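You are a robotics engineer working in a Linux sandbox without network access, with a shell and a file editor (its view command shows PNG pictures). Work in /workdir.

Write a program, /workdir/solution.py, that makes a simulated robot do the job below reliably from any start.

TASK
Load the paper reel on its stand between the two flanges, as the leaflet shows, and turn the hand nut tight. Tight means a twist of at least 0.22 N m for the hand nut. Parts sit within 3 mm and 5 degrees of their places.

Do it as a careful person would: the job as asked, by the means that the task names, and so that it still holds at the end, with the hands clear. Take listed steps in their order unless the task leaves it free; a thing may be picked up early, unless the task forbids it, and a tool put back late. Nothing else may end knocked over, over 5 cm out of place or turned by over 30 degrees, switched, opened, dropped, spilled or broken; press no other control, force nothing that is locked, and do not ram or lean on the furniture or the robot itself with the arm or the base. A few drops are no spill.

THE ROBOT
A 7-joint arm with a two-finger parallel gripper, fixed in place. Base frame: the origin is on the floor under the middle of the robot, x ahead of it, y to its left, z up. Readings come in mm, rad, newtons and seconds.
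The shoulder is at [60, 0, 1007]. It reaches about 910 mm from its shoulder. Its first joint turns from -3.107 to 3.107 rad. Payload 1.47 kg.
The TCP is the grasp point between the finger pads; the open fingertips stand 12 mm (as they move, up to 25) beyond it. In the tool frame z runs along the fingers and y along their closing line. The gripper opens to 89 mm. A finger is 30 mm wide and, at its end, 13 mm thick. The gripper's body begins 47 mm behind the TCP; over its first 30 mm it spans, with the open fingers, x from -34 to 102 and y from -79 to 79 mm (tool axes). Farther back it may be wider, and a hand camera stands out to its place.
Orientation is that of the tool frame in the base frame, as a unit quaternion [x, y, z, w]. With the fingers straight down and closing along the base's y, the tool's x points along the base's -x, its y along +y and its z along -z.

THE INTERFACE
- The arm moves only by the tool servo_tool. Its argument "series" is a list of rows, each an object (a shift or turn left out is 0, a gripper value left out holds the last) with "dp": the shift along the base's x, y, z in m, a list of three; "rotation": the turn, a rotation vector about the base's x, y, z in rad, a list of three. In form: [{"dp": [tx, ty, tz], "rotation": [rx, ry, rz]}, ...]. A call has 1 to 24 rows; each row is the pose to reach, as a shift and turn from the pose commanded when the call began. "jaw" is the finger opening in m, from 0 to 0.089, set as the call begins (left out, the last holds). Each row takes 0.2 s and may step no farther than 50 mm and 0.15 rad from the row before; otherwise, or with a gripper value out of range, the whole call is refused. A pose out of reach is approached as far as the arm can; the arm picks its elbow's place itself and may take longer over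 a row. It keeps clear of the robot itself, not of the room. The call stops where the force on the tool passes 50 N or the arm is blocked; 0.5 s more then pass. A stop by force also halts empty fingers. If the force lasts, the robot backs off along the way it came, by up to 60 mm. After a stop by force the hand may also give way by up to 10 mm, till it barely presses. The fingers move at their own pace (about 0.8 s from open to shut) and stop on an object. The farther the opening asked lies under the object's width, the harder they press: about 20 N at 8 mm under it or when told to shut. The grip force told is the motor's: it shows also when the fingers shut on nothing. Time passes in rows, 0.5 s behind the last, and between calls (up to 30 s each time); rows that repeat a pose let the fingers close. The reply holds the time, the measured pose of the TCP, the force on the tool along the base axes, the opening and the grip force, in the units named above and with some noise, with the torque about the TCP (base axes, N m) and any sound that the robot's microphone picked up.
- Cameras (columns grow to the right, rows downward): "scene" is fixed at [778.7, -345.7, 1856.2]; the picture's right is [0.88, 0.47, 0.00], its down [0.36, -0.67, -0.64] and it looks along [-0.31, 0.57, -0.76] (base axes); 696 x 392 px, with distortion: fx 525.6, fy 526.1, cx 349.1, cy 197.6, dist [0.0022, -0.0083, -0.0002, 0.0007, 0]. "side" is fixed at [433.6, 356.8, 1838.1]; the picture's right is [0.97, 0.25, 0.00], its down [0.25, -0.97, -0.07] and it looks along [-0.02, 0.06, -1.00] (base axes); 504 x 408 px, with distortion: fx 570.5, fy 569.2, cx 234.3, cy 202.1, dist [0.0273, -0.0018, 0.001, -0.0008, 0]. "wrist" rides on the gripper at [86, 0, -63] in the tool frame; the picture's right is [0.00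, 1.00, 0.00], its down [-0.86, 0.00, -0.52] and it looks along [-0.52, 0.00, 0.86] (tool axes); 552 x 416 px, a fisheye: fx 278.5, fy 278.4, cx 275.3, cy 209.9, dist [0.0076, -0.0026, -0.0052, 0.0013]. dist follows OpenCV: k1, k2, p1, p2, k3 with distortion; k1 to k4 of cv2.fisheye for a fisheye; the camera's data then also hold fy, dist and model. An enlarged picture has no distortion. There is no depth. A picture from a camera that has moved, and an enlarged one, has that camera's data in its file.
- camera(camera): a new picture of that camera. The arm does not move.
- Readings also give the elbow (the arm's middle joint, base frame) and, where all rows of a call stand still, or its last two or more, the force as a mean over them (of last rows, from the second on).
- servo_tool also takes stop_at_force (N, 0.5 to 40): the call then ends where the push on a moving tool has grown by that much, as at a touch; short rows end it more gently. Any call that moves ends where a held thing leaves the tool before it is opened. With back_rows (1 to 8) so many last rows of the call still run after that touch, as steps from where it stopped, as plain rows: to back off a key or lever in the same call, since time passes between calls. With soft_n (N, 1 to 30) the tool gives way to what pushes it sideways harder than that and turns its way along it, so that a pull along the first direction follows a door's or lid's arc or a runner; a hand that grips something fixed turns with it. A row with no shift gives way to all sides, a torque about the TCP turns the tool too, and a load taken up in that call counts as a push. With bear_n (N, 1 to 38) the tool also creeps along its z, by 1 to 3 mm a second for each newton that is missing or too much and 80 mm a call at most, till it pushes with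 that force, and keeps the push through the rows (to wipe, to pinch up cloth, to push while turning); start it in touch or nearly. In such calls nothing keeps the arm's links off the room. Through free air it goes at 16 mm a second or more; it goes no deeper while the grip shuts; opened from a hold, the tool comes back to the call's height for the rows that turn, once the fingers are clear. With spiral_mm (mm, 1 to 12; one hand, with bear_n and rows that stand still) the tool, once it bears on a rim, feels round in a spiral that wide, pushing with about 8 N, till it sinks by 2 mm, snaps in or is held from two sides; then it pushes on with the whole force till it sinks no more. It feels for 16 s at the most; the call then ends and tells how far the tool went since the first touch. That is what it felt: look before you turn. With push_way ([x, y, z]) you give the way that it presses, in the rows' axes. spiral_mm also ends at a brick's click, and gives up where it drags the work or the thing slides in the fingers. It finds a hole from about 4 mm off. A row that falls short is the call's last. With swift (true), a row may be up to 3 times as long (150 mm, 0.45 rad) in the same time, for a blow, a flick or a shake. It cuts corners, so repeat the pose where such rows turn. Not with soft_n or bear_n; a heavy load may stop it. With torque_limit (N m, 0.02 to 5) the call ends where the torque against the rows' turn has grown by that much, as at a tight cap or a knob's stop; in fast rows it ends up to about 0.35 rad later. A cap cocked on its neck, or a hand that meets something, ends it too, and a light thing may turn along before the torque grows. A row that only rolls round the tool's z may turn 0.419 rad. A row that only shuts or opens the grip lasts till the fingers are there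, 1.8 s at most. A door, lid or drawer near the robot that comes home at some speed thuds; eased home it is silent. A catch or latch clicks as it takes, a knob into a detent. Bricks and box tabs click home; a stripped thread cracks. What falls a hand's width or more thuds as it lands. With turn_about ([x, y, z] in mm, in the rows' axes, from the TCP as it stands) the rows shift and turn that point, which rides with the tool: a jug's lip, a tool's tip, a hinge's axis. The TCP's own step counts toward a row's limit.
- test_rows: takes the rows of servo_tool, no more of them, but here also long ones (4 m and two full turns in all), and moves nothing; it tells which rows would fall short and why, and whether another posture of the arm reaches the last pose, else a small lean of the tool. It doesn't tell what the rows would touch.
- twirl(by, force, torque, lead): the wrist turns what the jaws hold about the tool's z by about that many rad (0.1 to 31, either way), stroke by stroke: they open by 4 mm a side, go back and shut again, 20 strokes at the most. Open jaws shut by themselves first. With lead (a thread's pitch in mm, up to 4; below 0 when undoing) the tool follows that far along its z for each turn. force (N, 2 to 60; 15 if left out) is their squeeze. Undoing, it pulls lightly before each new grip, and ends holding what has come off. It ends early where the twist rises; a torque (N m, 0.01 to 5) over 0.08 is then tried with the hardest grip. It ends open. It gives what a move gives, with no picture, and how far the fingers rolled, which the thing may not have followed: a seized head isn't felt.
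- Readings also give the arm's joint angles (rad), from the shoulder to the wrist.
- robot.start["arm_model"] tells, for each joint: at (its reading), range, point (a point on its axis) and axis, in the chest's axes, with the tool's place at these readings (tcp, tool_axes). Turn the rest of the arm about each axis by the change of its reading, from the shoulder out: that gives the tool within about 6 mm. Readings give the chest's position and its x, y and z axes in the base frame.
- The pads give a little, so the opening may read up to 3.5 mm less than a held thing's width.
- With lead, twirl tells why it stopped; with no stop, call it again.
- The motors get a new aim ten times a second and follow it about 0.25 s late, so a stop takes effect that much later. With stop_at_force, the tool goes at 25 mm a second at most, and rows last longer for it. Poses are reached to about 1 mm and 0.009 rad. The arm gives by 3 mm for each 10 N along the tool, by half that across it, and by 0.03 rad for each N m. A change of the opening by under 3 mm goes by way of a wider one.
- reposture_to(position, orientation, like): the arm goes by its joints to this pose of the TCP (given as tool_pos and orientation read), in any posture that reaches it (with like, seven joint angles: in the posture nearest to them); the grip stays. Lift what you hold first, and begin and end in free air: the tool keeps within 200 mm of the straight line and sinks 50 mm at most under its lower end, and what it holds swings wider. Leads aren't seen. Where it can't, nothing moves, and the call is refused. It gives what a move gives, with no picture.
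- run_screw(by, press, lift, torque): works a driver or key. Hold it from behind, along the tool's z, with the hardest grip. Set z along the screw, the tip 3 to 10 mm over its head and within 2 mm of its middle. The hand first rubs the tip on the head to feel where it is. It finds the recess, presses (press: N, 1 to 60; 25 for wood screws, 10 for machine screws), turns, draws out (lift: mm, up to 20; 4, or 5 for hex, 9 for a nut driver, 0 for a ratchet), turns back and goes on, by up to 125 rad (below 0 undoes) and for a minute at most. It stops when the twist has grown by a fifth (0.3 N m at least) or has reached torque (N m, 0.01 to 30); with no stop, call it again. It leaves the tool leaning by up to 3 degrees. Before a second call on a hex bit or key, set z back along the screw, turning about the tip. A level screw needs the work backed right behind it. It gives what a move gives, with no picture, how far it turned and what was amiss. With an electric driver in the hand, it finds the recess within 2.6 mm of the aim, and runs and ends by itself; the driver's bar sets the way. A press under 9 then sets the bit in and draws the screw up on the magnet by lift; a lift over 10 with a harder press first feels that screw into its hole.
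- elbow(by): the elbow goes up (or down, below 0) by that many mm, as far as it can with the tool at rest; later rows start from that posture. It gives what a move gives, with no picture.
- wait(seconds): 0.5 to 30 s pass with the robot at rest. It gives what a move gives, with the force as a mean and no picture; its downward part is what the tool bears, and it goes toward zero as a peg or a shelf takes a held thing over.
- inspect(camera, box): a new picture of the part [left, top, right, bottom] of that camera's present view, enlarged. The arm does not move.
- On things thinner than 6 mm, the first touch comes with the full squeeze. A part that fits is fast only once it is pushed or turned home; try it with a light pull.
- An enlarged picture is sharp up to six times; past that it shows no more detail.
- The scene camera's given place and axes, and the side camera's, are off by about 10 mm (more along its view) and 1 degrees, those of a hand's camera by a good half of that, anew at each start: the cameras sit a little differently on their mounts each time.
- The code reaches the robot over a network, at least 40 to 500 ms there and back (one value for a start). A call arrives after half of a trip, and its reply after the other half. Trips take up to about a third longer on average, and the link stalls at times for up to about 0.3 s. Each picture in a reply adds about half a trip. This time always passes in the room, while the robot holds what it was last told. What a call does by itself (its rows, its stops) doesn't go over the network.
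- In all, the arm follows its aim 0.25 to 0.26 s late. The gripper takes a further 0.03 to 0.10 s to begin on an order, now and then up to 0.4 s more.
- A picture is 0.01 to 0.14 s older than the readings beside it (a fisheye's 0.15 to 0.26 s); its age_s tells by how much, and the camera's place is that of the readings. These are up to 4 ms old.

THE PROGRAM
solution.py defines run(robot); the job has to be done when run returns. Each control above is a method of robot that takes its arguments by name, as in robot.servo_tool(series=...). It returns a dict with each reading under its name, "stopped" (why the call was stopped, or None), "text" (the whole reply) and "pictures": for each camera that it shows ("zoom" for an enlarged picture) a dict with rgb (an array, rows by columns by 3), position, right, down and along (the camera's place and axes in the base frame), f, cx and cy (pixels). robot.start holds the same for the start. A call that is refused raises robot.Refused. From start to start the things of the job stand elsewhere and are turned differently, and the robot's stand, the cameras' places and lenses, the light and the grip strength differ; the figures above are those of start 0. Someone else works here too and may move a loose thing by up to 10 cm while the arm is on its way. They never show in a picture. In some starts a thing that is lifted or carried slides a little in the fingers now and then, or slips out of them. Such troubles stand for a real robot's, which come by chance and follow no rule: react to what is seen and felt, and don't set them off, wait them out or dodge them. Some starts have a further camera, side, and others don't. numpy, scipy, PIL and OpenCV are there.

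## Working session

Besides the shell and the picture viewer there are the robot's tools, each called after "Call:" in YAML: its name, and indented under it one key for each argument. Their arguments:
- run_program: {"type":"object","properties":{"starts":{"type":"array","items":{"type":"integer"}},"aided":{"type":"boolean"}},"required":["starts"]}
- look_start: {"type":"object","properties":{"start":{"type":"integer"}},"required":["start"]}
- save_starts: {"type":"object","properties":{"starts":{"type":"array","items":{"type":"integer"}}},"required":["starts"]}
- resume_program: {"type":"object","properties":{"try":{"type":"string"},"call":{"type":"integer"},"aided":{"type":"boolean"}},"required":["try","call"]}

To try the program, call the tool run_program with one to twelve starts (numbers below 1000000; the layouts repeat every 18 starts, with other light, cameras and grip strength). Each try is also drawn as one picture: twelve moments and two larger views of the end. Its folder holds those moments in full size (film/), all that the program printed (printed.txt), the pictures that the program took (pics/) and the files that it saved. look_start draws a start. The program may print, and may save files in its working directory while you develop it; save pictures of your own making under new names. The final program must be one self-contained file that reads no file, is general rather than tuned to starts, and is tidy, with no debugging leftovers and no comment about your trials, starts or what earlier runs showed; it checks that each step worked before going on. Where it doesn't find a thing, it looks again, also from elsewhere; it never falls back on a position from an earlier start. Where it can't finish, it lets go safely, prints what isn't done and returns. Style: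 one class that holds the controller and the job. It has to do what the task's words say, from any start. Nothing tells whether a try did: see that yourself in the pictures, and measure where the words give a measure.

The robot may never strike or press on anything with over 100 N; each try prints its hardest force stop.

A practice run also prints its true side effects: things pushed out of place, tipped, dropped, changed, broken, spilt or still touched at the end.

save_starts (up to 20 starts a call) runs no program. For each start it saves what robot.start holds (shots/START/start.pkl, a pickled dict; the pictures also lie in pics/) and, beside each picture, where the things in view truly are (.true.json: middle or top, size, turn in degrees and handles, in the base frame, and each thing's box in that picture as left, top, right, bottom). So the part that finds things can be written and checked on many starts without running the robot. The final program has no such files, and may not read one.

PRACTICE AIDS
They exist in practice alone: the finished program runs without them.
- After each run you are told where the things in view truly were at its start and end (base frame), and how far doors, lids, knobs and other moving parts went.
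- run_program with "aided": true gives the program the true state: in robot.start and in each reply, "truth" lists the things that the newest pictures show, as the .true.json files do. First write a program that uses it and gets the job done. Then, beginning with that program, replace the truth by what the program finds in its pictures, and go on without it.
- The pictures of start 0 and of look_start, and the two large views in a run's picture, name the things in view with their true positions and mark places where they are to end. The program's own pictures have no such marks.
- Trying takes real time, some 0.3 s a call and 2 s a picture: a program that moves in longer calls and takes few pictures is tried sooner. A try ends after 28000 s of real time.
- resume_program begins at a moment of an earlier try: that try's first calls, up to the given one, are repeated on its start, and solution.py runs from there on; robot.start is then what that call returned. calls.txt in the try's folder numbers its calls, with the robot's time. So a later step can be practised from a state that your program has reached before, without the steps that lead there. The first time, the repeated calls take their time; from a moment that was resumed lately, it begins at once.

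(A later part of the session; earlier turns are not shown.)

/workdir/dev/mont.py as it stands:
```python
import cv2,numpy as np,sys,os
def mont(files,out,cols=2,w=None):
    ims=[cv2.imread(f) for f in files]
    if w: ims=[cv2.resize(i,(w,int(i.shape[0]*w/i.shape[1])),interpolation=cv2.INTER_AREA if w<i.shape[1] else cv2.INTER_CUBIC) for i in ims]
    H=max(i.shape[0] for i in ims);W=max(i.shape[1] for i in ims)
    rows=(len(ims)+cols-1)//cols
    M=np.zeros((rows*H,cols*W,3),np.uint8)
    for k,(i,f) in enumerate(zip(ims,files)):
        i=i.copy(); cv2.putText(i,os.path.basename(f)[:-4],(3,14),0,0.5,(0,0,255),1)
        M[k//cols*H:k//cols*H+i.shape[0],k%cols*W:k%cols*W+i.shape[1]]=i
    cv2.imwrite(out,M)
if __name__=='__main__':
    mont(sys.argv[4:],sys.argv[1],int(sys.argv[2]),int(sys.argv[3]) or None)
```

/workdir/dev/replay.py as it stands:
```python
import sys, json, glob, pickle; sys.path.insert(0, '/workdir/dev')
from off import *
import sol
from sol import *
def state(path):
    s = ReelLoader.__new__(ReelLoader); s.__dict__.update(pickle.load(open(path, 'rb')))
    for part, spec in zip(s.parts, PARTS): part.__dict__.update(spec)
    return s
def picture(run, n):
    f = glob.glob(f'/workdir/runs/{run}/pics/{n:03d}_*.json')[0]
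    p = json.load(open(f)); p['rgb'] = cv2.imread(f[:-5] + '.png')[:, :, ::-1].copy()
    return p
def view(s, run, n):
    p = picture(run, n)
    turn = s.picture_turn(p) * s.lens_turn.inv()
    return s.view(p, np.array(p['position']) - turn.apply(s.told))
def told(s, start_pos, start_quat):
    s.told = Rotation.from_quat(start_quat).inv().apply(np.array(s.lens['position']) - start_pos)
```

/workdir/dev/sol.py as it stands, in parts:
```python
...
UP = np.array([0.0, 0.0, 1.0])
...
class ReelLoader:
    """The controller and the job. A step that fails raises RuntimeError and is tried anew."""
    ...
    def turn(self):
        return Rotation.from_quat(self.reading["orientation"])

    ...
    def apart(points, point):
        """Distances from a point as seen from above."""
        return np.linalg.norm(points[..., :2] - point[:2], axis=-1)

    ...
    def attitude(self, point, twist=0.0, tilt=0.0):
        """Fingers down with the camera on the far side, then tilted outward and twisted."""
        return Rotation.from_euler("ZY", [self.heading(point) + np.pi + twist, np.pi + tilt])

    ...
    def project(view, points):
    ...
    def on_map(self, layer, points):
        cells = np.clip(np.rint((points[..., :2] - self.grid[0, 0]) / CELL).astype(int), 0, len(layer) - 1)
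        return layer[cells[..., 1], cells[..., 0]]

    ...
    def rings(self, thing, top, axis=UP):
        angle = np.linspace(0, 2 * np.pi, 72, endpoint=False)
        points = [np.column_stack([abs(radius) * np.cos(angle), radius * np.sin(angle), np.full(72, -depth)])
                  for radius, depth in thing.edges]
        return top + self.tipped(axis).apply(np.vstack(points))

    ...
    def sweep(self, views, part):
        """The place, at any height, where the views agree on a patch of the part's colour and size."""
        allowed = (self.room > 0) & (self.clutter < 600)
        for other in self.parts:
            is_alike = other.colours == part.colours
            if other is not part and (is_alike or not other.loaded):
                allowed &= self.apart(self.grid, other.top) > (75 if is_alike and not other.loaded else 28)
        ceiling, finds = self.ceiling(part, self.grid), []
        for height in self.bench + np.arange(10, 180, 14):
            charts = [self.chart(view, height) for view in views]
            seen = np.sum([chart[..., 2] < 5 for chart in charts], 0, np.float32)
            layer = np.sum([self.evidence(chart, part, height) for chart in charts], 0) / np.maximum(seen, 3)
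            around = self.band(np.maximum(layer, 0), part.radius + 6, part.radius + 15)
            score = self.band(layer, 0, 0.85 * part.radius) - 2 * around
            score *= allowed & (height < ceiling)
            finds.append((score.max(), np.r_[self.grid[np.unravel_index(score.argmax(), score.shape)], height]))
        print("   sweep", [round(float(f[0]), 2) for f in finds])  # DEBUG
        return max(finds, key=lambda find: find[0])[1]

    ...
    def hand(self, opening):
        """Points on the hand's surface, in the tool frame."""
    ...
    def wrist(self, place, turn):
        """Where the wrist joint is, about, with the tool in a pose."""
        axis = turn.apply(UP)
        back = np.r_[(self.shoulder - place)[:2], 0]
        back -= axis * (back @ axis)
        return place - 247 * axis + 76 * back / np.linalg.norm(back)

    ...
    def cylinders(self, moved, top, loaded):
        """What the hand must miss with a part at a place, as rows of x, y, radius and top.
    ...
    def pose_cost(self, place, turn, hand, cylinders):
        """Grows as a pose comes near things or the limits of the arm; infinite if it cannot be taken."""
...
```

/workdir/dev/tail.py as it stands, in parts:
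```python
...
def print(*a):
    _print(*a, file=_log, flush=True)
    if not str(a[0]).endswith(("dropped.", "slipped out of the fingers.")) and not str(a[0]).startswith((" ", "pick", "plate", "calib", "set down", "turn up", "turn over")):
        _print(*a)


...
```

Call:
run_program:
  starts: [434,426,427,428,431,435]
  aided: false

```text
start 434: the program ran to its end; ended at 635 s after 411 calls; force stops 0; side effects: none; picture: runs/045_start434/film.png
truly, at the start (base frame, mm): bronze bush middle [398.0, 439.0, 747.0], turned 24.0 degrees; hardboard flange middle [122.0, 491.0, 761.0], turned -84.0 degrees; paper reel middle [289.0, 644.0, 770.0], turned -45.0 degrees; hardboard flange middle [358.0, 268.0, 761.0], turned -33.0 degrees; brake collar middle [359.0, 520.0, 748.0], turned 16.0 degrees; hand nut middle [533.0, 419.0, 752.0], turned 33.0 degrees
truly, at the end (base frame, mm): bronze bush middle [398.0, 439.0, 747.0], turned 24.0 degrees; hardboard flange middle [122.0, 491.0, 761.0], turned -84.0 degrees; paper reel middle [289.0, 644.0, 770.0], turned -45.0 degrees; hardboard flange middle [357.0, 268.0, 761.0], turned -32.0 degrees; brake collar middle [359.0, 520.0, 748.0], turned 16.0 degrees; hand nut middle [458.0, 372.0, 752.0], turned 28.0 degrees; leaflet middle [572.0, 626.0, 873.0], turned -45.0 degrees
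upset [535. 421. 751.] [0. 0. 1.]
upset [535. 416. 752.] [0. 0. 1.]
upset [542. 151. 759.] [ 0.98 -0.09 -0.16]
upset [474. 186. 748.] [ 0.01 -0.06 -1.  ]
rescue True [458. 372. 763.]

start 426: the program ran to its end; ended at 410 s after 267 calls; force stops 0; side effects: none; picture: runs/045_start426/film.png
truly, at the start (base frame, mm): bronze bush middle [701.0, -77.0, 747.0], turned 175.0 degrees; hardboard flange middle [467.0, 188.0, 761.0], turned 9.0 degrees; paper reel middle [653.0, 173.0, 770.0], turned 99.0 degrees; hardboard flange middle [501.0, -176.0, 761.0], turned -112.0 degrees; brake collar middle [630.0, -17.0, 748.0], turned 62.0 degrees; hand nut middle [719.0, -304.0, 752.0], turned -58.0 degrees
truly, at the end (base frame, mm): bronze bush middle [701.0, -77.0, 747.0], turned 175.0 degrees; hardboard flange middle [467.0, 188.0, 761.0], turned 9.0 degrees; paper reel middle [653.0, 173.0, 770.0], turned 99.0 degrees; hardboard flange middle [501.0, -176.0, 761.0], turned -112.0 degrees; brake collar middle [630.0, -17.0, 748.0], turned 62.0 degrees; hand nut middle [447.0, -331.0, 752.0], turned 166.0 degrees; new element middle [435.0, -525.0, 756.0], turned -90.0 degrees; burnt element middle [515.0, -550.0, 742.0], turned -88.0 degrees
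upset [ 720. -304.  751.] [0. 0. 1.]
upset [ 622. -240.  760.] [ 0.49  0.87 -0.02]
upset [ 444. -308.  747.] [-0. -0. -1.]
Mishap: the arm did not get there (stopped in row 6: the arm was blocked (hand on something outside); the commanded pose is now the measured one).
rescue True [ 447. -330.  764.]

start 427: the program ran to its end; ended at 947 s after 609 calls; force stops 0; side effects: none; picture: runs/045_start427/film.png
truly, at the start (base frame, mm): bronze bush middle [655.0, 337.0, 747.0], turned -137.0 degrees; hardboard flange middle [178.0, 582.0, 761.0], turned 138.0 degrees; paper reel middle [326.0, 718.0, 770.0], turned 21.0 degrees; hardboard flange middle [377.0, 428.0, 761.0], turned -28.0 degrees; brake collar middle [438.0, 579.0, 748.0], turned 155.0 degrees; hand nut middle [598.0, 443.0, 752.0], turned 113.0 degrees
truly, at the end (base frame, mm): bronze bush middle [655.0, 337.0, 747.0], turned -137.0 degrees; hardboard flange middle [178.0, 582.0, 761.0], turned 138.0 degrees; paper reel middle [326.0, 718.0, 770.0], turned 21.0 degrees; hardboard flange middle [377.0, 428.0, 761.0], turned -28.0 degrees; brake collar middle [438.0, 579.0, 748.0], turned 155.0 degrees; hand nut middle [431.0, 310.0, 760.0], turned 101.0 degrees; leaflet middle [560.0, 788.0, 873.0], turned -46.0 degrees; new element middle [608.0, 78.0, 756.0], turned -45.0 degrees; burnt element middle [682.0, 117.0, 742.0], turned -43.0 degrees
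upset [597. 441. 751.] [0. 0. 1.]
upset [654. 335. 743.] [-0.96 -0.01  0.29]
Mishap: the arm did not get there (it fell short).
Mishap while clearing the hand: the arm did not get there (stopped in row 7: the arm was blocked (hand on something outside); the commanded pose is now the measured one).
upset [654. 335. 743.] [-0.41 -0.31 -0.86]
Mishap: the fingers do not get round the hand nut.
upset [654. 335. 743.] [-0.95 -0.    0.3 ]
Mishap: the arm did not get there (it fell short).
Mishap while clearing the hand: the arm did not get there (stopped in row 7: the arm was blocked (hand on something outside); the commanded pose is now the measured one).
upset [654. 335. 744.] [-0.96  0.13  0.26]
Mishap: the arm did not get there (it fell short).
Mishap while clearing the hand: the arm did not get there (stopped in row 7: the arm was blocked (hand on something outside); the commanded pose is now the measured one).
upset [653. 335. 743.] [-0.31 -0.38 -0.87]
Mishap: the arm did not get there (stopped in row 2: the arm was blocked (hand on something outside); the commanded pose is now the measured one).
upset [654. 335. 743.] [-0.36 -0.35 -0.87]
Mishap: the fingers do not get round the hand nut.
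upset [654. 335. 743.] [-0.32 -0.39 -0.86]
Mishap: the fingers do not get round the hand nut.
Mishap while clearing the hand: the arm did not get there (it fell short).
Mishap: the arm did not get there (stopped in row 3: the arm was blocked (hand on something outside); the commanded pose is now the measured one).
Mishap while clearing the hand: the arm did not get there (stopped in row 3: the arm was blocked; the commanded pose is now the measured one).
Mishap: the fingers do not get round the hand nut.
Mishap: the fingers do not get round the hand nut.
Mishap: the fingers do not get round the hand nut.
Mishap: the arm did not get there (stopped in row 7: the arm was blocked (hand on something outside); the commanded pose is now the measured one).
Mishap: the fingers do not get round the hand nut.
Mishap: the fingers do not get round the hand nut.
Mishap: the arm did not get there (stopped in row 2: the arm was blocked (hand on something outside); the commanded pose is now the measured one).
Mishap: the fingers do not get round the hand nut.
rescue False [647. 334. 744.]

start 428: the program ran to its end; ended at 439 s after 268 calls; force stops 0; side effects: none; picture: runs/045_start428/film.png
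truly, at the start (base frame, mm): bronze bush middle [314.0, 304.0, 747.0], turned 29.0 degrees; hardboard flange middle [268.0, 469.0, 761.0], turned 138.0 degrees; paper reel middle [382.0, 600.0, 770.0], turned 39.0 degrees; hardboard flange middle [481.0, 242.0, 761.0], turned -56.0 degrees; brake collar middle [605.0, 358.0, 748.0], turned 104.0 degrees; hand nut middle [623.0, 458.0, 752.0], turned 138.0 degrees
truly, at the end (base frame, mm): bronze bush middle [314.0, 304.0, 747.0], turned 29.0 degrees; hardboard flange middle [268.0, 469.0, 761.0], turned 138.0 degrees; paper reel middle [382.0, 600.0, 770.0], turned 39.0 degrees; hardboard flange middle [481.0, 242.0, 761.0], turned -56.0 degrees; brake collar middle [605.0, 358.0, 748.0], turned 104.0 degrees; hand nut middle [557.0, 117.0, 752.0], turned -83.0 degrees; new element middle [714.0, -28.0, 756.0], turned -45.0 degrees
upset [623. 458. 752.] [0. 0. 1.]
upset [649. 296. 761.] [-0.38  0.92  0.05]
upset [560. 131. 748.] [-0. -0. -1.]
rescue True [557. 117. 764.]

start 431: the program ran to its end; ended at 406 s after 262 calls; force stops 0; side effects: none; picture: runs/045_start431/film.png
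truly, at the start (base frame, mm): bronze bush middle [295.0, 329.0, 747.0], turned 84.0 degrees; hardboard flange middle [160.0, 506.0, 761.0], turned 125.0 degrees; paper reel middle [249.0, 682.0, 770.0], turned 56.0 degrees; hardboard flange middle [480.0, 287.0, 761.0], turned -30.0 degrees; brake collar middle [345.0, 573.0, 748.0], turned 151.0 degrees; hand nut middle [570.0, 425.0, 752.0], turned -33.0 degrees
truly, at the end (base frame, mm): bronze bush middle [295.0, 329.0, 747.0], turned 84.0 degrees; hardboard flange middle [160.0, 506.0, 761.0], turned 125.0 degrees; paper reel middle [249.0, 682.0, 770.0], turned 56.0 degrees; hardboard flange middle [480.0, 287.0, 761.0], turned -30.0 degrees; brake collar middle [345.0, 573.0, 748.0], turned 151.0 degrees; hand nut middle [339.0, 278.0, 752.0], turned -19.0 degrees
upset [571. 425. 753.] [0. 0. 1.]
upset [330. 265. 761.] [-0.62  0.79 -0.01]
upset [338. 273. 749.] [ 0.07  0.   -1.  ]
rescue True [339. 278. 764.]

start 435: the program ran to its end; ended at 447 s after 271 calls; force stops 0; side effects: none; picture: runs/045_start435/film.png
truly, at the start (base frame, mm): bronze bush middle [724.0, 281.0, 747.0], turned -81.0 degrees; hardboard flange middle [192.0, 439.0, 761.0], turned -44.0 degrees; paper reel middle [330.0, 643.0, 770.0], turned -26.0 degrees; hardboard flange middle [489.0, 193.0, 761.0], turned -80.0 degrees; brake collar middle [497.0, 489.0, 748.0], turned 48.0 degrees; hand nut middle [657.0, 392.0, 752.0], turned -35.0 degrees
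truly, at the end (base frame, mm): bronze bush middle [724.0, 281.0, 747.0], turned -81.0 degrees; hardboard flange middle [192.0, 439.0, 761.0], turned -44.0 degrees; paper reel middle [330.0, 643.0, 770.0], turned -26.0 degrees; hardboard flange middle [489.0, 193.0, 761.0], turned -80.0 degrees; brake collar middle [497.0, 489.0, 748.0], turned 48.0 degrees; hand nut middle [557.0, 345.0, 752.0], turned -20.0 degrees; leaflet middle [631.0, 637.0, 873.0], turned -44.0 degrees
upset [658. 393. 752.] [0. 0. 1.]
upset [577. 310. 760.] [-0.42  0.91  0.  ]
upset [562. 330. 747.] [-0.05 -0.01 -1.  ]
rescue True [557. 344. 764.]
```

```bash
cd /workdir && cp dev/final_041.py solution.py; for d in $(ls -d runs/045*); do echo == $d; sed -n '/^plate/,$p' $d/log.txt | grep -v "measure\|sweep\|released" | cut -c1-160; done
```

```text
== runs/045_start426
plate -89.8 [ 5.458e+02 -7.000e-01  8.961e+02] 739.6
   match [ 720.4 -303.7  750.7] [0. 0. 1.] 3.25 
   boss 0.0 0.97
upset [ 720. -304.  751.] [0. 0. 1.]
turn up hand nut [ 720. -304.  751.] [-0. -0. -1.] twist -0.6 tilt 0.85 goal -0.6 3
   grip 40.7 [-0.5  0.3  0.3]
set down hand nut [ 628. -254.  764.]
   reposture [-2.335, 0.653, 2.485, 2.358, -0.62, 0.845, 0.456] [-0.012, -0.501, 0.007, 2.391, 0.023, 0.714, -0.017] None
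   match [ 622.  -239.6  760. ] [ 0.49  0.87 -0.02] 2.25 
upset [ 622. -240.  760.] [ 0.49  0.87 -0.02]
turn up hand nut [ 622. -240.  760.] [-0.49 -0.87  0.02] twist -1.7 tilt -0.45 goal 0.85 3
   grip 44.9 [ 1.1 -1.   0.3]
set down hand nut [ 439. -308.  764.]
   match [ 443.9 -307.6  747.3] [0. 0. 1.] 1.77 
   boss 0.7 0.0
upset [ 444. -308.  747.] [-0. -0. -1.]
  [154] flipped t=228.4 q=[-0.595, -0.183, 0.386, 2.103, 0.112, 0.668, -0.084]
   match [ 443.9 -307.3  747.2] [0. 0. 1.] 1.74 
   boss 0.7 0.0
turn up hand nut [ 444. -307.  747.] [-0. -0. -1.] twist 0.5 tilt 0.85 goal -0.6 3
   grip 44.7 [ 0.7 -0.3  0.1]
set down hand nut [ 439. -335.  764.]
   match [ 444.2 -331.6  757.8] [-0.95 -0.27 -0.17] 2.22 
turn up hand nut [ 444. -332.  758.] [-0.95 -0.27 -0.17] twist 0.7 tilt 0.85 goal -0.6 3
   grip 46.7 [-0.3 -0.8  1.9]
set down hand nut [ 466. -308.  764.]
  [231] recover_ t=355.4 q=[-0.346, 0.838, -0.476, 1.19, 0.278, 1.785, -0.168]
set down hand nut [ 439. -335.  764.]
   match [ 447.3 -330.2  751.9] [0. 0. 1.] 2.22 
   boss 0.02 0.6
rescue True [ 447. -330.  764.]
== runs/045_start427
plate -42.3 [315.2 527.9 895.8] 739.3
   match [596.9 441.4 750.7] [0. 0. 1.] 2.43 
   boss 0.0 0.76
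upset [597. 441. 751.] [0. 0. 1.]
turn up hand nut [597. 441. 751.] [-0. -0. -1.] twist -0.6 tilt 0.85 goal -0.6 3
   reposture [1.691, 0.785, -1.08, 1.841, 0.171, 0.237, 0.749] [0.913, 0.45, -0.168, 1.752, -1.093, 0.492, 1.581] None
   grip 42.3 [0.6 2.3 1. ]
set down hand nut [430. 298. 763.]
   match [653.9 334.6 742.8] [-0.96 -0.01  0.29] 4.01 
upset [654. 335. 743.] [-0.96 -0.01  0.29]
turn up hand nut [654. 335. 743.] [ 0.96  0.01 -0.29] twist -0.5 tilt 0.0 goal 0.85 3
Mishap: the arm did not get there (it fell short).
       [649.1 343.9 816.7] [0.7, -0.2, -0.3] 59.7 None
  [121] recover_ t=179.6 q=[0.447, 0.906, 0.129, 1.134, -0.103, 1.096, 0.532]
   match [653.7 334.8 743.1] [-0.41 -0.31 -0.86] 3.84 
upset [654. 335. 743.] [-0.41 -0.31 -0.86]
turn up hand nut [654. 335. 743.] [0.41 0.31 0.86] twist 0.1 tilt 0.3 goal 0.84 3
Mishap: the fingers do not get round the hand nut.
       [651.6 334.  764.7] [0.1, 0.2, 0.9] 59.7 stopped in row 14: the force on the tool changed by as much as was asked; the commanded pose now lies on the row
  [153] recover_ t=230.7 q=[0.414, 0.791, 0.112, 1.606, -0.098, 0.452, -0.051]
   match [653.9 334.7 742.7] [-0.95 -0.    0.3 ] 3.96 
upset [654. 335. 743.] [-0.95 -0.    0.3 ]
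turn up hand nut [654. 335. 743.] [ 0.95  0.   -0.3 ] twist -0.5 tilt 0.0 goal 0.85 3
Mishap: the arm did not get there (it fell short).
       [648.6 342.9 815.4] [-0.5, -0.7, 0.6] 59.5 None
  [187] recover_ t=284.8 q=[0.438, 0.913, 0.145, 1.127, -0.117, 1.108, 0.539]
   match [653.7 334.6 743.7] [-0.96  0.13  0.26] 3.86 
upset [654. 335. 744.] [-0.96  0.13  0.26]
turn up hand nut [654. 335. 744.] [ 0.96 -0.13 -0.26] twist -0.6 tilt 0.0 goal 0.85 3
Mishap: the arm did not get there (it fell short).
       [648.5 343.4 816.5] [0.3, -0.1, 0.1] 59.4 None
  [219] recover_ t=334.7 q=[0.468, 0.906, 0.094, 1.131, -0.073, 1.103, 0.62]
   match [653.3 335.  742.9] [-0.31 -0.38 -0.87] 4.0 
upset [653. 335. 743.] [-0.31 -0.38 -0.87]
turn up hand nut [653. 335. 743.] [0.31 0.38 0.87] twist 0.4 tilt 0.0 goal 0.51 3
  [251] recover_ t=383.8 q=[0.429, 0.901, 0.164, 1.122, -0.129, 1.112, -0.365]
   match [653.7 334.6 743.2] [-0.36 -0.35 -0.87] 3.86 
upset [654. 335. 743.] [-0.36 -0.35 -0.87]
turn up hand nut [654. 335. 743.] [0.36 0.35 0.87] twist 0.2 tilt 0.3 goal 0.82 3
Mishap: the fingers do not get round the hand nut.
       [653.2 330.  764.4] [0.0, -0.1, 0.4] 59.7 stopped in row 14: the force on the tool changed by as much as was asked; the commanded pose now lies on the ro
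  [285] recover_ t=437.3 q=[0.314, 0.803, 0.213, 1.6, -0.164, 0.466, -0.141]
   match [653.7 334.5 742.6] [-0.32 -0.39 -0.86] 3.94 
upset [654. 335. 743.] [-0.32 -0.39 -0.86]
turn up hand nut [654. 335. 743.] [0.32 0.39 0.86] twist 0.4 tilt 0.0 goal 0.53 3
Mishap: the fingers do not get round the hand nut.
       [654.8 327.5 761.1] [0.6, -1.6, 3.9] 60.2 stopped in row 15: the force on the tool changed by as much as was asked; the commanded pose now lies on the ro
  [319] recover_ t=491.3 q=[0.319, 1.009, 0.307, 1.145, -0.305, 1.033, -0.267]
Mishap while clearing the hand: the arm did not get there (it fell short).
  [323] recover_ t=497.5 q=[0.326, 0.946, 0.326, 1.127, -0.283, 1.134, -0.286]
  [327] flipped t=503.7 q=[0.333, 0.885, 0.337, 1.094, -0.264, 1.237, -0.297]
   match [653.6 334.9 743.9] [-0.36 -0.34 -0.87] 3.94 
turn up hand nut [654. 335. 744.] [-0.36 -0.34 -0.87] twist 0.1 tilt 0.85 goal -0.6 3
   reposture [0.812, 0.279, -0.305, 2.154, -0.791, -0.183, 0.777] [0.822, 0.271, -0.276, 2.192, -0.531, -0.187, 0.539] None
Mishap: the fingers do not get round the hand nut.
       [648.5 331.  765.3] [0.7, 0.1, 1.0] 60.1 stopped in row 14: the force on the tool changed by as much as was asked; the commanded pose now lies on the row
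  [358] recover_ t=550.9 q=[0.583, 0.85, -0.22, 1.923, -0.492, -0.536, 0.438]
   reposture [0.827, 0.264, -0.264, 2.206, -0.428, -0.187, 0.443] [0.824, 0.264, -0.258, 2.204, -0.428, -0.185, 0.443] None
   reposture [0.391, -0.461, 0.857, 2.189, 0.562, 0.78, -0.396] [1.314, -0.288, 0.063, 2.217, 0.028, 0.677, -0.012] None
   match [653.5 335.4 743.6] [-0.39 -0.33 -0.86] 3.87 
turn up hand nut [653. 335. 744.] [-0.39 -0.33 -0.86] twist 0.1 tilt 0.85 goal -0.6 3
   reposture [0.77, 0.26, -0.089, 2.22, 0.192, -0.185, -0.122] [0.77, 0.258, -0.089, 2.22, 0.192, -0.183, -0.122] None
Mishap: the fingers do not get round the hand nut.
       [648.5 331.6 765.4] [-0.8, -0.2, -0.1] 59.9 stopped in row 14: the force on the tool changed by as much as was asked; the commanded pose now lies on the 
  [395] recover_ t=609.0 q=[0.316, 0.836, 0.185, 1.967, -0.08, -0.483, -0.143]
   reposture [0.756, 0.264, -0.077, 2.21, 0.199, -0.18, -0.134] [0.756, 0.264, -0.077, 2.21, 0.199, -0.18, -0.134] None
   match [653.6 335.  743.6] [-0.39 -0.28 -0.88] 3.98 
turn up hand nut [654. 335. 744.] [-0.39 -0.28 -0.88] twist 0.1 tilt 0.85 goal -0.6 3
   reposture [0.855, 0.264, -0.295, 2.204, -0.442, -0.185, 0.461] [0.855, 0.264, -0.295, 2.204, -0.442, -0.183, 0.461] None
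Mishap: the fingers do not get round the hand nut.
       [648.5 330.4 765.2] [-0.5, 0.0, 0.6] 60.0 stopped in row 14: the force on the tool changed by as much as was asked; the commanded pose now lies on the ro
  [431] recover_ t=665.4 q=[0.564, 0.843, -0.185, 1.934, -0.443, -0.531, 0.375]
   reposture [0.866, 0.265, -0.284, 2.213, -0.335, -0.188, 0.367] [0.867, 0.267, -0.284, 2.213, -0.333, -0.188, 0.367] None
   reposture [0.473, -0.426, 0.799, 2.194, 0.489, 0.75, -0.344] [1.309, -0.288, 0.07, 2.218, 0.023, 0.675, -0.01] None
   match [653. 335. 743.] [-0.3  -0.39 -0.87] 3.78 
turn up hand nut [653. 335. 743.] [-0.3  -0.39 -0.87] twist 0.3 tilt 0.3 goal -0.6 3
  [466] recover_ t=718.3 q=[0.7, 0.658, -0.229, 1.595, 0.38, 0.646, -0.557]
   match [653.3 335.1 743.7] [-0.35 -0.33 -0.87] 3.97 
turn up hand nut [653. 335. 744.] [-0.35 -0.33 -0.87] twist 0.1 tilt 0.85 goal -0.6 3
   reposture [0.796, 0.262, -0.129, 2.229, 0.112, -0.197, -0.042] [0.798, 0.26, -0.133, 2.227, 0.113, -0.195, -0.044] None
Mishap: the fingers do not get round the hand nut.
       [649.3 331.2 765.2] [0.4, -0.4, -0.3] 59.6 stopped in row 14: the force on the tool changed by as much as was asked; the commanded pose now lies on the r
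  [501] recover_ t=772.1 q=[0.4, 0.833, 0.059, 1.96, -0.208, -0.499, 0.038]
   reposture [0.819, 0.26, -0.164, 2.227, 0.044, -0.194, 0.023] [0.819, 0.26, -0.164, 2.227, 0.044, -0.194, 0.023] None
   match [654.  334.7 742.9] [-0.96  0.01  0.3 ] 4.03 
turn up hand nut [654. 335. 743.] [-0.96  0.01  0.3 ] twist -0.5 tilt 0.6 goal -0.6 3
Mishap: the fingers do not get round the hand nut.
       [648.9 334.1 765.8] [-0.5, 0.1, 0.3] 59.8 stopped in row 14: the force on the tool changed by as much as was asked; the commanded pose now lies on the ro
  [536] recover_ t=829.0 q=[0.648, 0.757, -0.154, 1.724, -0.944, 0.239, 1.428]
   match [652.9 335.2 744.1] [-0.35 -0.36 -0.86] 3.88 
turn up hand nut [653. 335. 744.] [-0.35 -0.36 -0.86] twist 0.3 tilt 0.3 goal -0.6 3
  [570] recover_ t=883.2 q=[0.188, 0.721, 0.394, 1.587, -0.241, 0.593, -0.216]
   match [654.1 334.3 741.9] [-0.95  0.01  0.31] 3.93 
turn up hand nut [654. 334. 742.] [-0.95  0.01  0.31] twist -0.5 tilt 0.6 goal -0.6 3
Mishap: the fingers do not get round the hand nut.
       [649.8 333.5 766. ] [0.3, -0.2, -0.6] 60.1 stopped in row 13: the force on the tool changed by as much as was asked; the commanded pose now lies on the r
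  [604] recover_ t=936.1 q=[0.466, 0.759, 0.066, 1.695, -1.171, 0.344, 1.546]
rescue False [647. 334. 744.]
== runs/045_start428
plate -44.9 [421.  421.1 896.5] 740.0
   match [623.3 458.1 752.4] [0. 0. 1.] 2.64 
   boss 0.0 0.94
upset [623. 458. 752.] [0. 0. 1.]
turn up hand nut [623. 458. 752.] [-0. -0. -1.] twist 0.6 tilt 0.85 goal -0.6 3
   reposture [-0.168, 0.794, 0.962, 1.691, -0.014, 0.284, -0.864] [0.288, 0.572, 0.389, 1.627, 0.855, 0.44, -1.424] None
   grip 41.2 [1.5 0.8 1.5]
set down hand nut [640. 286. 764.]
   match [649.3 296.3 761.4] [-0.38  0.92  0.05] 1.86 
upset [649. 296. 761.] [-0.38  0.92  0.05]
turn up hand nut [649. 296. 761.] [ 0.38 -0.92 -0.05] twist -1.7 tilt -0.45 goal 0.85 3
   grip 45.7 [-0.3 -2.3  0.8]
set down hand nut [559. 124. 764.]
   match [560.4 131.3 748.4] [0. 0. 1.] 1.71 
   boss 0.68 0.0
upset [560. 131. 748.] [-0. -0. -1.]
  [158] flipped t=250.9 q=[0.19, -0.017, 0.518, 1.939, 0.009, 0.674, -0.007]
   match [559.7 130.8 748.4] [0. 0. 1.] 1.59 
   boss 0.7 0.0
turn up hand nut [560. 131. 748.] [-0. -0. -1.] twist 0.4 tilt -0.6 goal 0.85 3
   grip 42.1 [ 1.8 -0.6  1.6]
set down hand nut [559. 124. 764.]
   reposture [0.237, -0.574, 0.752, 2.272, 0.614, 0.826, -0.445] [1.107, -0.401, 0.033, 2.311, 0.014, 0.689, -0.005] None
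   match [550.4 128.2 761. ] [0.71 0.67 0.21] 1.74 
turn up hand nut [550. 128. 761.] [0.71 0.67 0.21] twist 0.5 tilt -0.45 goal 0.85 3
   grip 44.6 [-0.5  0.3  2.3]
set down hand nut [559. 124. 764.]
   match [556.9 116.8 752.5] [0. 0. 1.] 2.01 
   boss 0.0 0.61
rescue True [557. 117. 764.]
== runs/045_start431
plate -44.7 [315.1 456.5 896.8] 740.3
   match [570.8 425.1 752.9] [0. 0. 1.] 2.68 
   boss 0.0 0.95
upset [571. 425. 753.] [0. 0. 1.]
turn up hand nut [571. 425. 753.] [-0. -0. -1.] twist 0.6 tilt 0.85 goal -0.6 3
   reposture [-0.318, 0.6, 1.052, 1.976, 0.347, 0.202, -1.141] [0.49, 0.354, 0.127, 1.88, 1.189, 0.499, -1.669] None
   grip 43.1 [-0.9 -0.6 -0. ]
set down hand nut [343. 271. 764.]
   match [329.6 265.3 761. ] [-0.62  0.79 -0.01] 2.2 
upset [330. 265. 761.] [-0.62  0.79 -0.01]
turn up hand nut [330. 265. 761.] [ 0.62 -0.79  0.01] twist -1.7 tilt -0.6 goal 0.85 3
   grip 44.3 [-1.8  1.4  0.6]
set down hand nut [343. 271. 764.]
   match [338.4 273.5 749.4] [ 0.07  0.   -1.  ] 2.55 
upset [338. 273. 749.] [ 0.07  0.   -1.  ]
  [154] flipped t=228.7 q=[1.199, -0.4, -0.173, 2.306, -0.124, 0.688, 0.096]
   match [338.4 273.4 748.9] [ 0.1   0.02 -0.99] 2.4 
turn up hand nut [338. 273. 749.] [ 0.1   0.02 -0.99] twist -1.1 tilt -0.45 goal 0.85 3
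   grip 44.8 [ 0.7 -0.3 -0.3]
set down hand nut [343. 271. 764.]
   reposture [0.981, -1.063, -0.367, 2.623, -0.541, 1.059, 0.445] [0.414, -0.979, 0.0, 2.655, 0.005, 0.929, -0.003] None
   match [338.2 275.7 760.3] [ 0.75 -0.66 -0.07] 2.26 
turn up hand nut [338. 276. 760.] [ 0.75 -0.66 -0.07] twist -1.5 tilt -0.45 goal 0.85 3
   grip 44.6 [1.7 1.4 0.8]
set down hand nut [343. 271. 764.]
   match [338.8 278.5 751.8] [0. 0. 1.] 2.12 
   boss 0.08 0.74
rescue True [339. 278. 764.]
== runs/045_start434
plate -44.7 [279.  420.6 895.9] 739.4
   match [534.5 420.9 750.8] [0. 0. 1.] 2.52 
   boss 0.0 0.87
upset [535. 421. 751.] [0. 0. 1.]
turn up hand nut [535. 421. 751.] [-0. -0. -1.] twist -0.6 tilt 0.85 goal -0.6 3
   grip 44.8 [-1.1 -0.1 -2. ]
set down hand nut [472. 346. 763.]
Mishap: the hand nut slipped out of the fingers.
  [84] recover_ t=107.0 q=[1.164, 0.272, -0.379, 2.002, -1.166, 0.452, 1.679]
   match [535.3 416.1 752.2] [0. 0. 1.] 2.44 
   boss 0.0 0.79
upset [535. 416. 752.] [0. 0. 1.]
turn up hand nut [535. 416. 752.] [-0. -0. -1.] twist -0.6 tilt 0.85 goal -0.6 3
   grip 43.6 [-1.2 -0.9  0.1]
set down hand nut [472. 346. 763.]
      heard thud call 120
Mishap: the hand nut slipped out of the fingers.
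  [120] recover_ t=165.0 q=[0.649, 0.286, 0.194, 1.754, -0.422, 0.984, 0.117]
   reposture [0.855, -0.761, 0.443, 2.491, 0.492, 0.86, -0.37] [1.375, -0.679, 0.037, 2.513, 0.028, 0.771, -0.014] None
   match [542.  151.4 759.4] [ 0.98 -0.09 -0.16] 3.14 
upset [542. 151. 759.] [ 0.98 -0.09 -0.16]
turn up hand nut [542. 151. 759.] [-0.98  0.09  0.16] twist -0.4 tilt 0.85 goal -0.56 3
   grip 44.8 [-0.7  1.2  2.5]
set down hand nut [472. 184. 763.]
   match [474.  185.8 747.6] [ 0.01 -0.06 -1.  ] 2.26 
upset [474. 186. 748.] [ 0.01 -0.06 -1.  ]
  [189] flipped t=274.1 q=[0.712, -0.264, 0.182, 2.192, 0.073, 0.663, -0.047]
   match [474.4 186.4 747.4] [ 0.06 -0.03 -1.  ] 2.21 
turn up hand nut [474. 186. 747.] [ 0.06 -0.03 -1.  ] twist 0.4 tilt -0.6 goal 0.85 3
   grip 43.2 [1.  2.2 0.8]
set down hand nut [472. 184. 763.]
   reposture [0.853, -0.757, 0.456, 2.499, 0.508, 0.845, -0.375] [1.388, -0.674, 0.031, 2.524, 0.023, 0.754, -0.003] None
   match [464.8 185.7 761.9] [0.52 0.82 0.26] 1.73 
turn up hand nut [465. 186. 762.] [0.52 0.82 0.26] twist 0.6 tilt -0.6 goal 0.71 3
   grip 45.2 [-1.5 -0.   0.5]
set down hand nut [472. 184. 763.]
      heard thud call 264
Mishap: the hand nut slipped out of the fingers.
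  [264] recover_ t=396.8 q=[0.946, 0.407, -0.431, 1.614, -0.124, 1.677, -0.508]
   match [455.5 391.4 748.3] [-0.04 -0.03 -1.  ] 2.76 
turn up hand nut [456. 391. 748.] [-0.04 -0.03 -1.  ] twist 0.7 tilt 0.85 goal -0.6 3
   grip 41.5 [-1.5  2.2 -1.5]
set down hand nut [445. 373. 763.]
   match [446.7 361.8 759.2] [-0.97  0.19 -0.17] 2.35 
turn up hand nut [447. 362. 759.] [-0.97  0.19 -0.17] twist -0.9 tilt 0.3 goal -0.6 3
   grip 45.3 [ 1.7 -3.8  2. ]
Mishap: the hand nut slipped out of the fingers.
       [445.3 358.1 801.6] [0.1, -0.9, 4.7] 28.6 None
  [339] recover_ t=522.2 q=[0.983, 0.353, -0.187, 2.176, -0.41, 0.471, 1.312]
   match [446.6 366.6 759.7] [-0.98  0.1  -0.15] 2.32 
turn up hand nut [447. 367. 760.] [-0.98  0.1  -0.15] twist -0.9 tilt 0.6 goal -0.6 3
   grip 44.8 [-0.7  2.2  2.1]
set down hand nut [445. 373. 763.]
   match [457.4 373.2 753.1] [0. 0. 1.] 2.36 
   boss 0.01 0.87
rescue True [458. 372. 763.]
== runs/045_start435
plate -44.9 [384.7 384.4 896.3] 739.8
   match [658.1 393.  752.2] [0. 0. 1.] 2.72 
   boss 0.0 0.93
upset [658. 393. 752.] [0. 0. 1.]
turn up hand nut [658. 393. 752.] [-0. -0. -1.] twist 0.6 tilt 0.85 goal -0.6 3
   reposture [-0.15, 0.649, 0.801, 1.733, 0.412, 0.293, -1.155] [0.243, 0.524, 0.318, 1.676, 0.937, 0.445, -1.47] None
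   grip 44.1 [0.  0.2 1.1]
set down hand nut [577. 301. 764.]
   match [577.4 310.1 760.3] [-0.42  0.91  0.  ] 2.12 
upset [577. 310. 760.] [-0.42  0.91  0.  ]
turn up hand nut [577. 310. 760.] [ 0.42 -0.91 -0.  ] twist -1.7 tilt -0.6 goal 0.85 3
   grip 44.8 [2.  1.  0.1]
set down hand nut [550. 328. 764.]
   reposture [1.665, -0.579, -0.663, 2.323, -0.579, 0.803, 0.426] [0.88, -0.442, -0.009, 2.351, -0.005, 0.691, 0.005] None
   match [562.1 330.  747.2] [-0.05 -0.01 -1.  ] 2.58 
upset [562. 330. 747.] [-0.05 -0.01 -1.  ]
  [161] flipped t=253.5 q=[0.822, 0.262, -0.089, 1.595, 0.03, 0.75, -0.012]
   match [561.9 329.8 747.7] [-0.06 -0.04 -1.  ] 2.65 
turn up hand nut [562. 330. 748.] [-0.06 -0.04 -1.  ] twist 0.6 tilt 0.85 goal -0.6 7
   grip 44.7 [-0.1 -0.2  0.1]
set down hand nut [577. 301. 764.]
   match [575.8 304.8 759.5] [ 0.45 -0.89 -0.11] 2.37 
turn up hand nut [576. 305. 760.] [ 0.45 -0.89 -0.11] twist -1.6 tilt -0.6 goal 0.85 3
   grip 44.8 [0.5 1.7 0. ]
set down hand nut [550. 328. 764.]
   reposture [1.726, -0.6, -0.71, 2.314, -0.627, 0.829, 0.457] [0.881, -0.438, -0.012, 2.347, -0.007, 0.696, 0.002] None
   match [556.8 345.5 751.2] [0. 0. 1.] 2.37 
   boss 0.0 0.89
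rescue True [557. 344. 764.]
```

View /workdir/runs/045_start427/film.png

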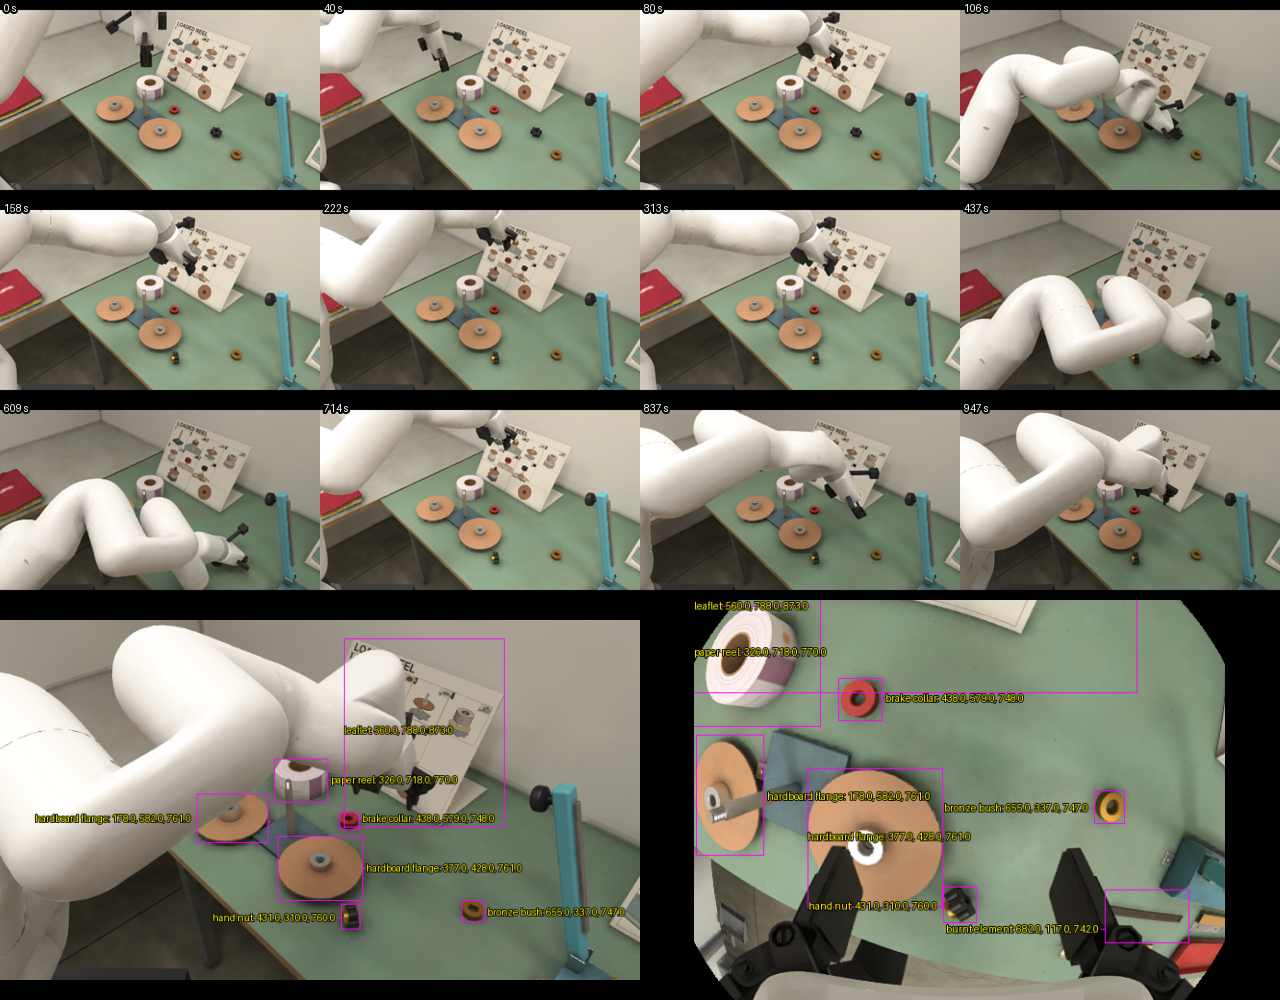

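```bash
cd /workdir && grep -n "sweep" runs/045_start427/log.txt | head -4; grep -n "blocked" runs/045_start42[67]/trace.txt | cut -c1-260 | head; ls runs/045_start427/pics | grep wrist.png | tr '\n' ' ' | cut -c1-600; ls runs/045_start427/*.pkl | head -4
```

```text
17:   sweep [0.87, 0.79, 0.31, -0.0, 0.0, 0.05, 0.03, 0.0, -0.0, 0.0, 0.0, 0.0, 0.0]
26:   sweep [0.2, 0.2, 0.33, -0.0, -0.0, 0.04, 0.03, -0.0, 0.0, -0.0, -0.0, -0.0, -0.0]
34:   sweep [0.3, 0.28, 0.31, 0.0, 0.0, 0.04, 0.03, 0.0, -0.0, -0.0, -0.0, -0.0, -0.0]
41:   sweep [0.23, 0.22, 0.3, -0.0, -0.0, 0.04, 0.03, -0.0, -0.0, -0.0, -0.0, -0.0, 0.0]
runs/045_start426/trace.txt:127:231 servo_tool t=355.4 p=[474.0, -303.2, 864.8] F=[0.6, -0.5, -0.7] w=46.7 g=20.6 q=[-0.346, 0.838, -0.476, 1.19, 0.278, 1.785, -0.168]  stopped in row 6: the arm was blocked (hand on something outside); the commanded pose is no
runs/045_start427/trace.txt:61:123 servo_tool t=183.8 p=[634.0, 339.3, 819.9] F=[0.5, 0.1, 0.0] w=69.5 g=0.1 q=[0.449, 0.902, 0.131, 1.117, -0.087, 1.183, 0.522]  stopped in row 7: the arm was blocked (hand on something outside); the commanded pose is now the 
runs/045_start427/trace.txt:97:189 servo_tool t=289.1 p=[636.9, 339.4, 823.0] F=[-1.2, 0.7, 0.6] w=69.4 g=0.0 q=[0.445, 0.918, 0.143, 1.082, -0.103, 1.206, 0.532]  stopped in row 7: the arm was blocked (hand on something outside); the commanded pose is now the
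runs/045_start427/trace.txt:114:221 servo_tool t=338.9 p=[636.3, 339.2, 823.0] F=[-0.5, 1.0, 1.3] w=69.4 g=0.0 q=[0.473, 0.904, 0.094, 1.103, -0.065, 1.19, 0.616]  stopped in row 7: the arm was blocked (hand on something outside); the commanded pose is now the
runs/045_start427/trace.txt:129:251 servo_tool t=383.8 p=[649.5, 346.8, 826.6] F=[0.5, 0.4, 0.3] w=59.4 g=0.0 q=[0.429, 0.901, 0.164, 1.122, -0.129, 1.112, -0.365]  stopped in row 2: the arm was blocked (hand on something outside); the commanded pose is now th
runs/045_start427/trace.txt:171:323 servo_tool t=497.5 p=[644.9, 335.1, 804.4] F=[-0.5, 0.3, 0.2] w=70.0 g=0.0 q=[0.326, 0.946, 0.326, 1.127, -0.283, 1.134, -0.286]  stopped in row 3: the arm was blocked (hand on something outside); the commanded pose is now t
runs/045_start427/trace.txt:175:327 servo_tool t=503.7 p=[638.3, 337.8, 852.1] F=[0.1, 0.2, 0.4] w=79.8 g=0.1 q=[0.333, 0.885, 0.337, 1.094, -0.264, 1.237, -0.297]  stopped in row 3: the arm was blocked; the commanded pose is now the measured one 
runs/045_start427/trace.txt:254:466 servo_tool t=718.3 p=[641.5, 342.3, 840.8] F=[0.0, 0.2, 0.1] w=60.2 g=0.1 q=[0.7, 0.658, -0.229, 1.595, 0.38, 0.646, -0.557]  stopped in row 7: the arm was blocked (hand on something outside); the commanded pose is now the m
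runs/045_start427/trace.txt:313:570 servo_tool t=883.2 p=[645.8, 346.0, 827.4] F=[0.1, 0.1, -0.7] w=60.1 g=0.0 q=[0.188, 0.721, 0.394, 1.587, -0.241, 0.593, -0.216]  stopped in row 2: the arm was blocked (hand on something outside); the commanded pose is now t
000_wrist.png 007_wrist.png 009_wrist.png 014_wrist.png 018_wrist.png 021_wrist.png 026_wrist.png 031_wrist.png 034_wrist.png 038_wrist.png 045_wrist.png 057_wrist.png 060_wrist.png 063_wrist.png 065_wrist.png 068_wrist.png 070_wrist.png 073_wrist.png 076_wrist.png 080_wrist.png 083_wrist.png 087_wrist.png 113_wrist.png 115_wrist.png 117_wrist.png 120_wrist.png 122_wrist.png 125_wrist.png 128_wrist.png 131_wrist.png 135_wrist.png 138_wrist.png 150_wrist.png 152_wrist.png 154_wrist.png 157_wrist.png 159_wrist.png 161_wrist.png 165_wrist.png 168_wrist.png 171_wrist.png 174_wrist.png 188_wrist.pn
runs/045_start427/fits.pkl
runs/045_start427/state_121_recover_.pkl
runs/045_start427/state_153_recover_.pkl
runs/045_start427/state_187_recover_.pkl
```

```bash
cd /workdir && python3 dev/mont.py /tmp/k.png 2 700 runs/045_start427/pics/{125,128,131,135}_wrist.png && cat > dev/r427.py <<'E'
import sys; sys.path.insert(0,'/workdir/dev')
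from replay import *
s=state('/workdir/runs/045_start427/state_121_recover_.pkl')
s.told=np.array([86.,0,-63])
R='045_start427'
V=[view(s,R,n) for n in (113,115,117,120,122)]
import inspect
src=inspect.getsource(ReelLoader.sweep).replace('[round(float(f[0]), 2) for f in finds]','[(round(float(f[0]), 2), f[1].round().tolist()) for f in finds[:4]]')
import textwrap; ns={}; exec(textwrap.dedent(src),vars(sol),ns)
print(ns['sweep'](s,V,s.nut))
E
python3 dev/r427.py
```

```text
   sweep [(0.2, [433.0, 307.0, 749.0]), (0.2, [433.0, 313.0, 763.0]), (0.33, [631.0, 352.0, 777.0]), (0.0, [-218.0, 1.0, 791.0])]
[631.   351.9  777.34]
```

View /tmp/k.png

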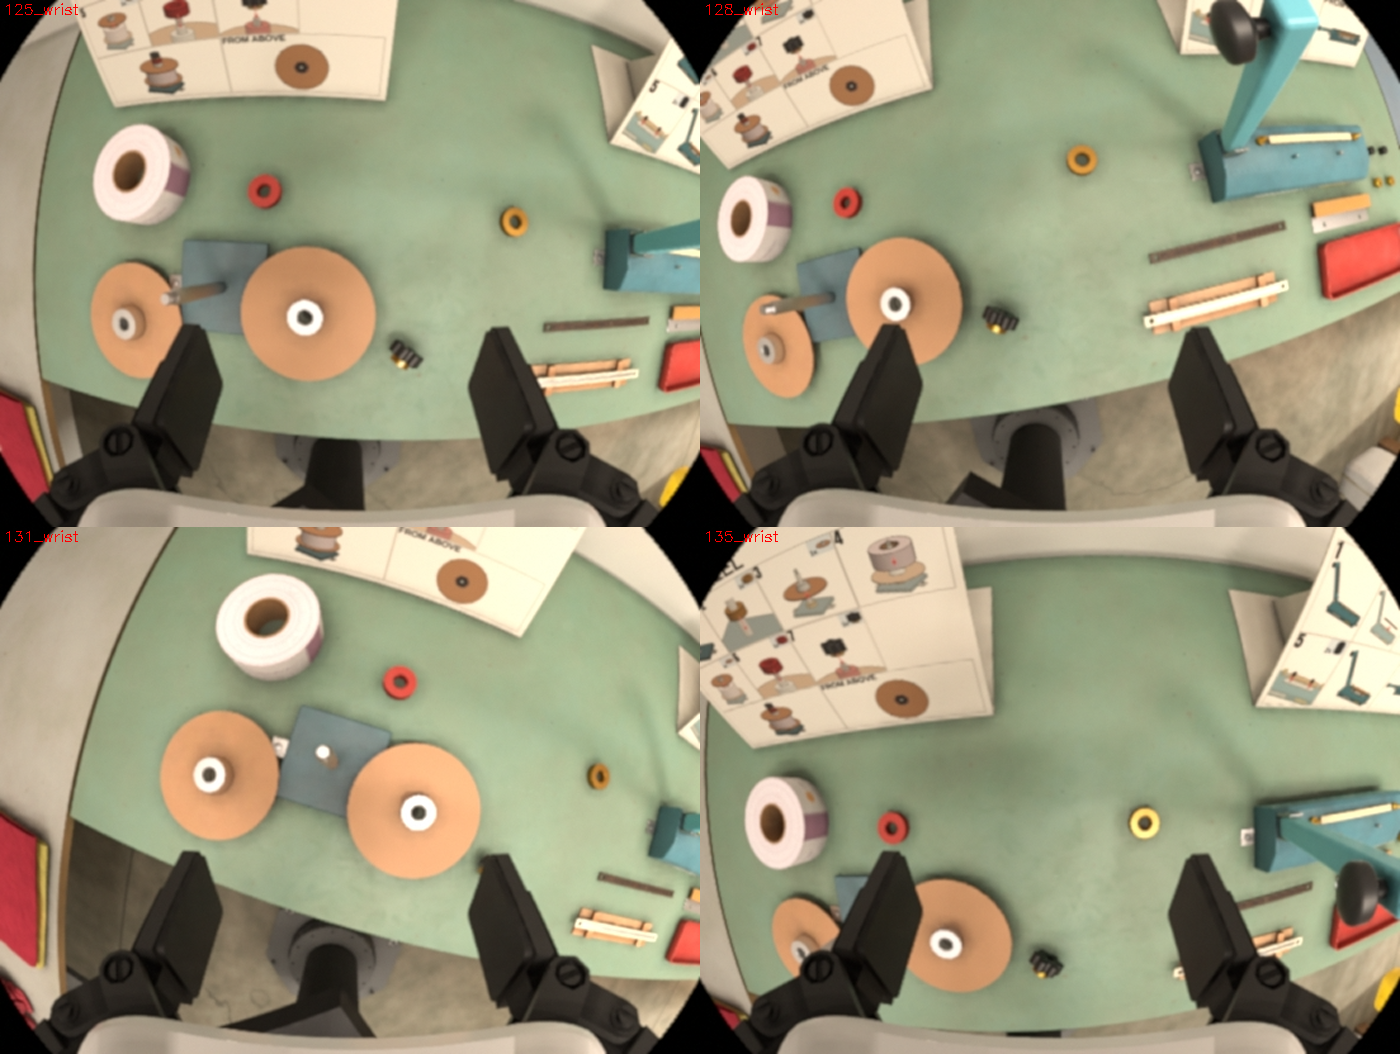

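```bash
cd /workdir && python3 - <<'E'
import sys; sys.path.insert(0,'/workdir/dev')
from replay import *
s=state('/workdir/runs/045_start427/state_121_recover_.pkl'); s.told=np.array([86.,0,-63])
obs=[(view(s,'045_start427',128),np.array([420.3,23.7])),(view(s,'045_start427',135),np.array([518,288.6]))]
r=least_squares(lambda p: np.ravel([s.project(v,p)-x for v,x in obs]),[650,250,1000.])
k=r.x; print(k,r.fun); d=k-s.spindle; B=Rotation.from_rotvec(-np.pi/4*UP); print('bench frame',B.apply(d), 'apart',s.apart(k,s.spindle),'over bench',k[2]-s.bench, 'room',s.on_map(s.room,k),'clutter',s.on_map(s.clutter,k))
for place,tw,tilt in (([649.1,343.9,816.7],-0.5,0),([649.5,346.8,826.6],0.4,0),([641.5,342.3,840.8],0.3,0.3)):
    place=np.array(place); turn=s.attitude(place,tw,tilt); w=s.wrist(place,turn)
    joint = w + 70 * s.rings(Record(edges=((1, 0.3), (0.6, 0.85), (0.2, 1))), np.zeros(3))[::3]
    pts=np.vstack([place+turn.apply(s.hand(58)),joint]); dd=np.linalg.norm(pts-k,axis=1)
    tall=pts[(pts[:,2]>s.bench+200)&(s.on_map(s.room,pts)>0)]
    print(dd.min().round(), turn.inv().apply(pts[dd.argmin()]-place).round(), 'out',s.apart(tall,s.spindle).max().round(), s.pose_cost(place,turn,s.hand(58),s.cylinders(s.nut,place,0)))
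E
```

```text
[ 679.44  290.4  1045.31] [ 0.19 -0.14 -0.26  0.02]
bench frame [  89.65 -425.52  149.48] apart 434.86542978160094 over bench 305.97815504567916 room 106.09769 clutter 0.0
7.0 [  26.   59. -234.] out 457.0 0.9335738178998736
4.0 [ -26.   59. -215.] out 448.0 0.8164592370494999
6.0 [  52.   59. -196.] out 435.0 0.4967693658137523
```

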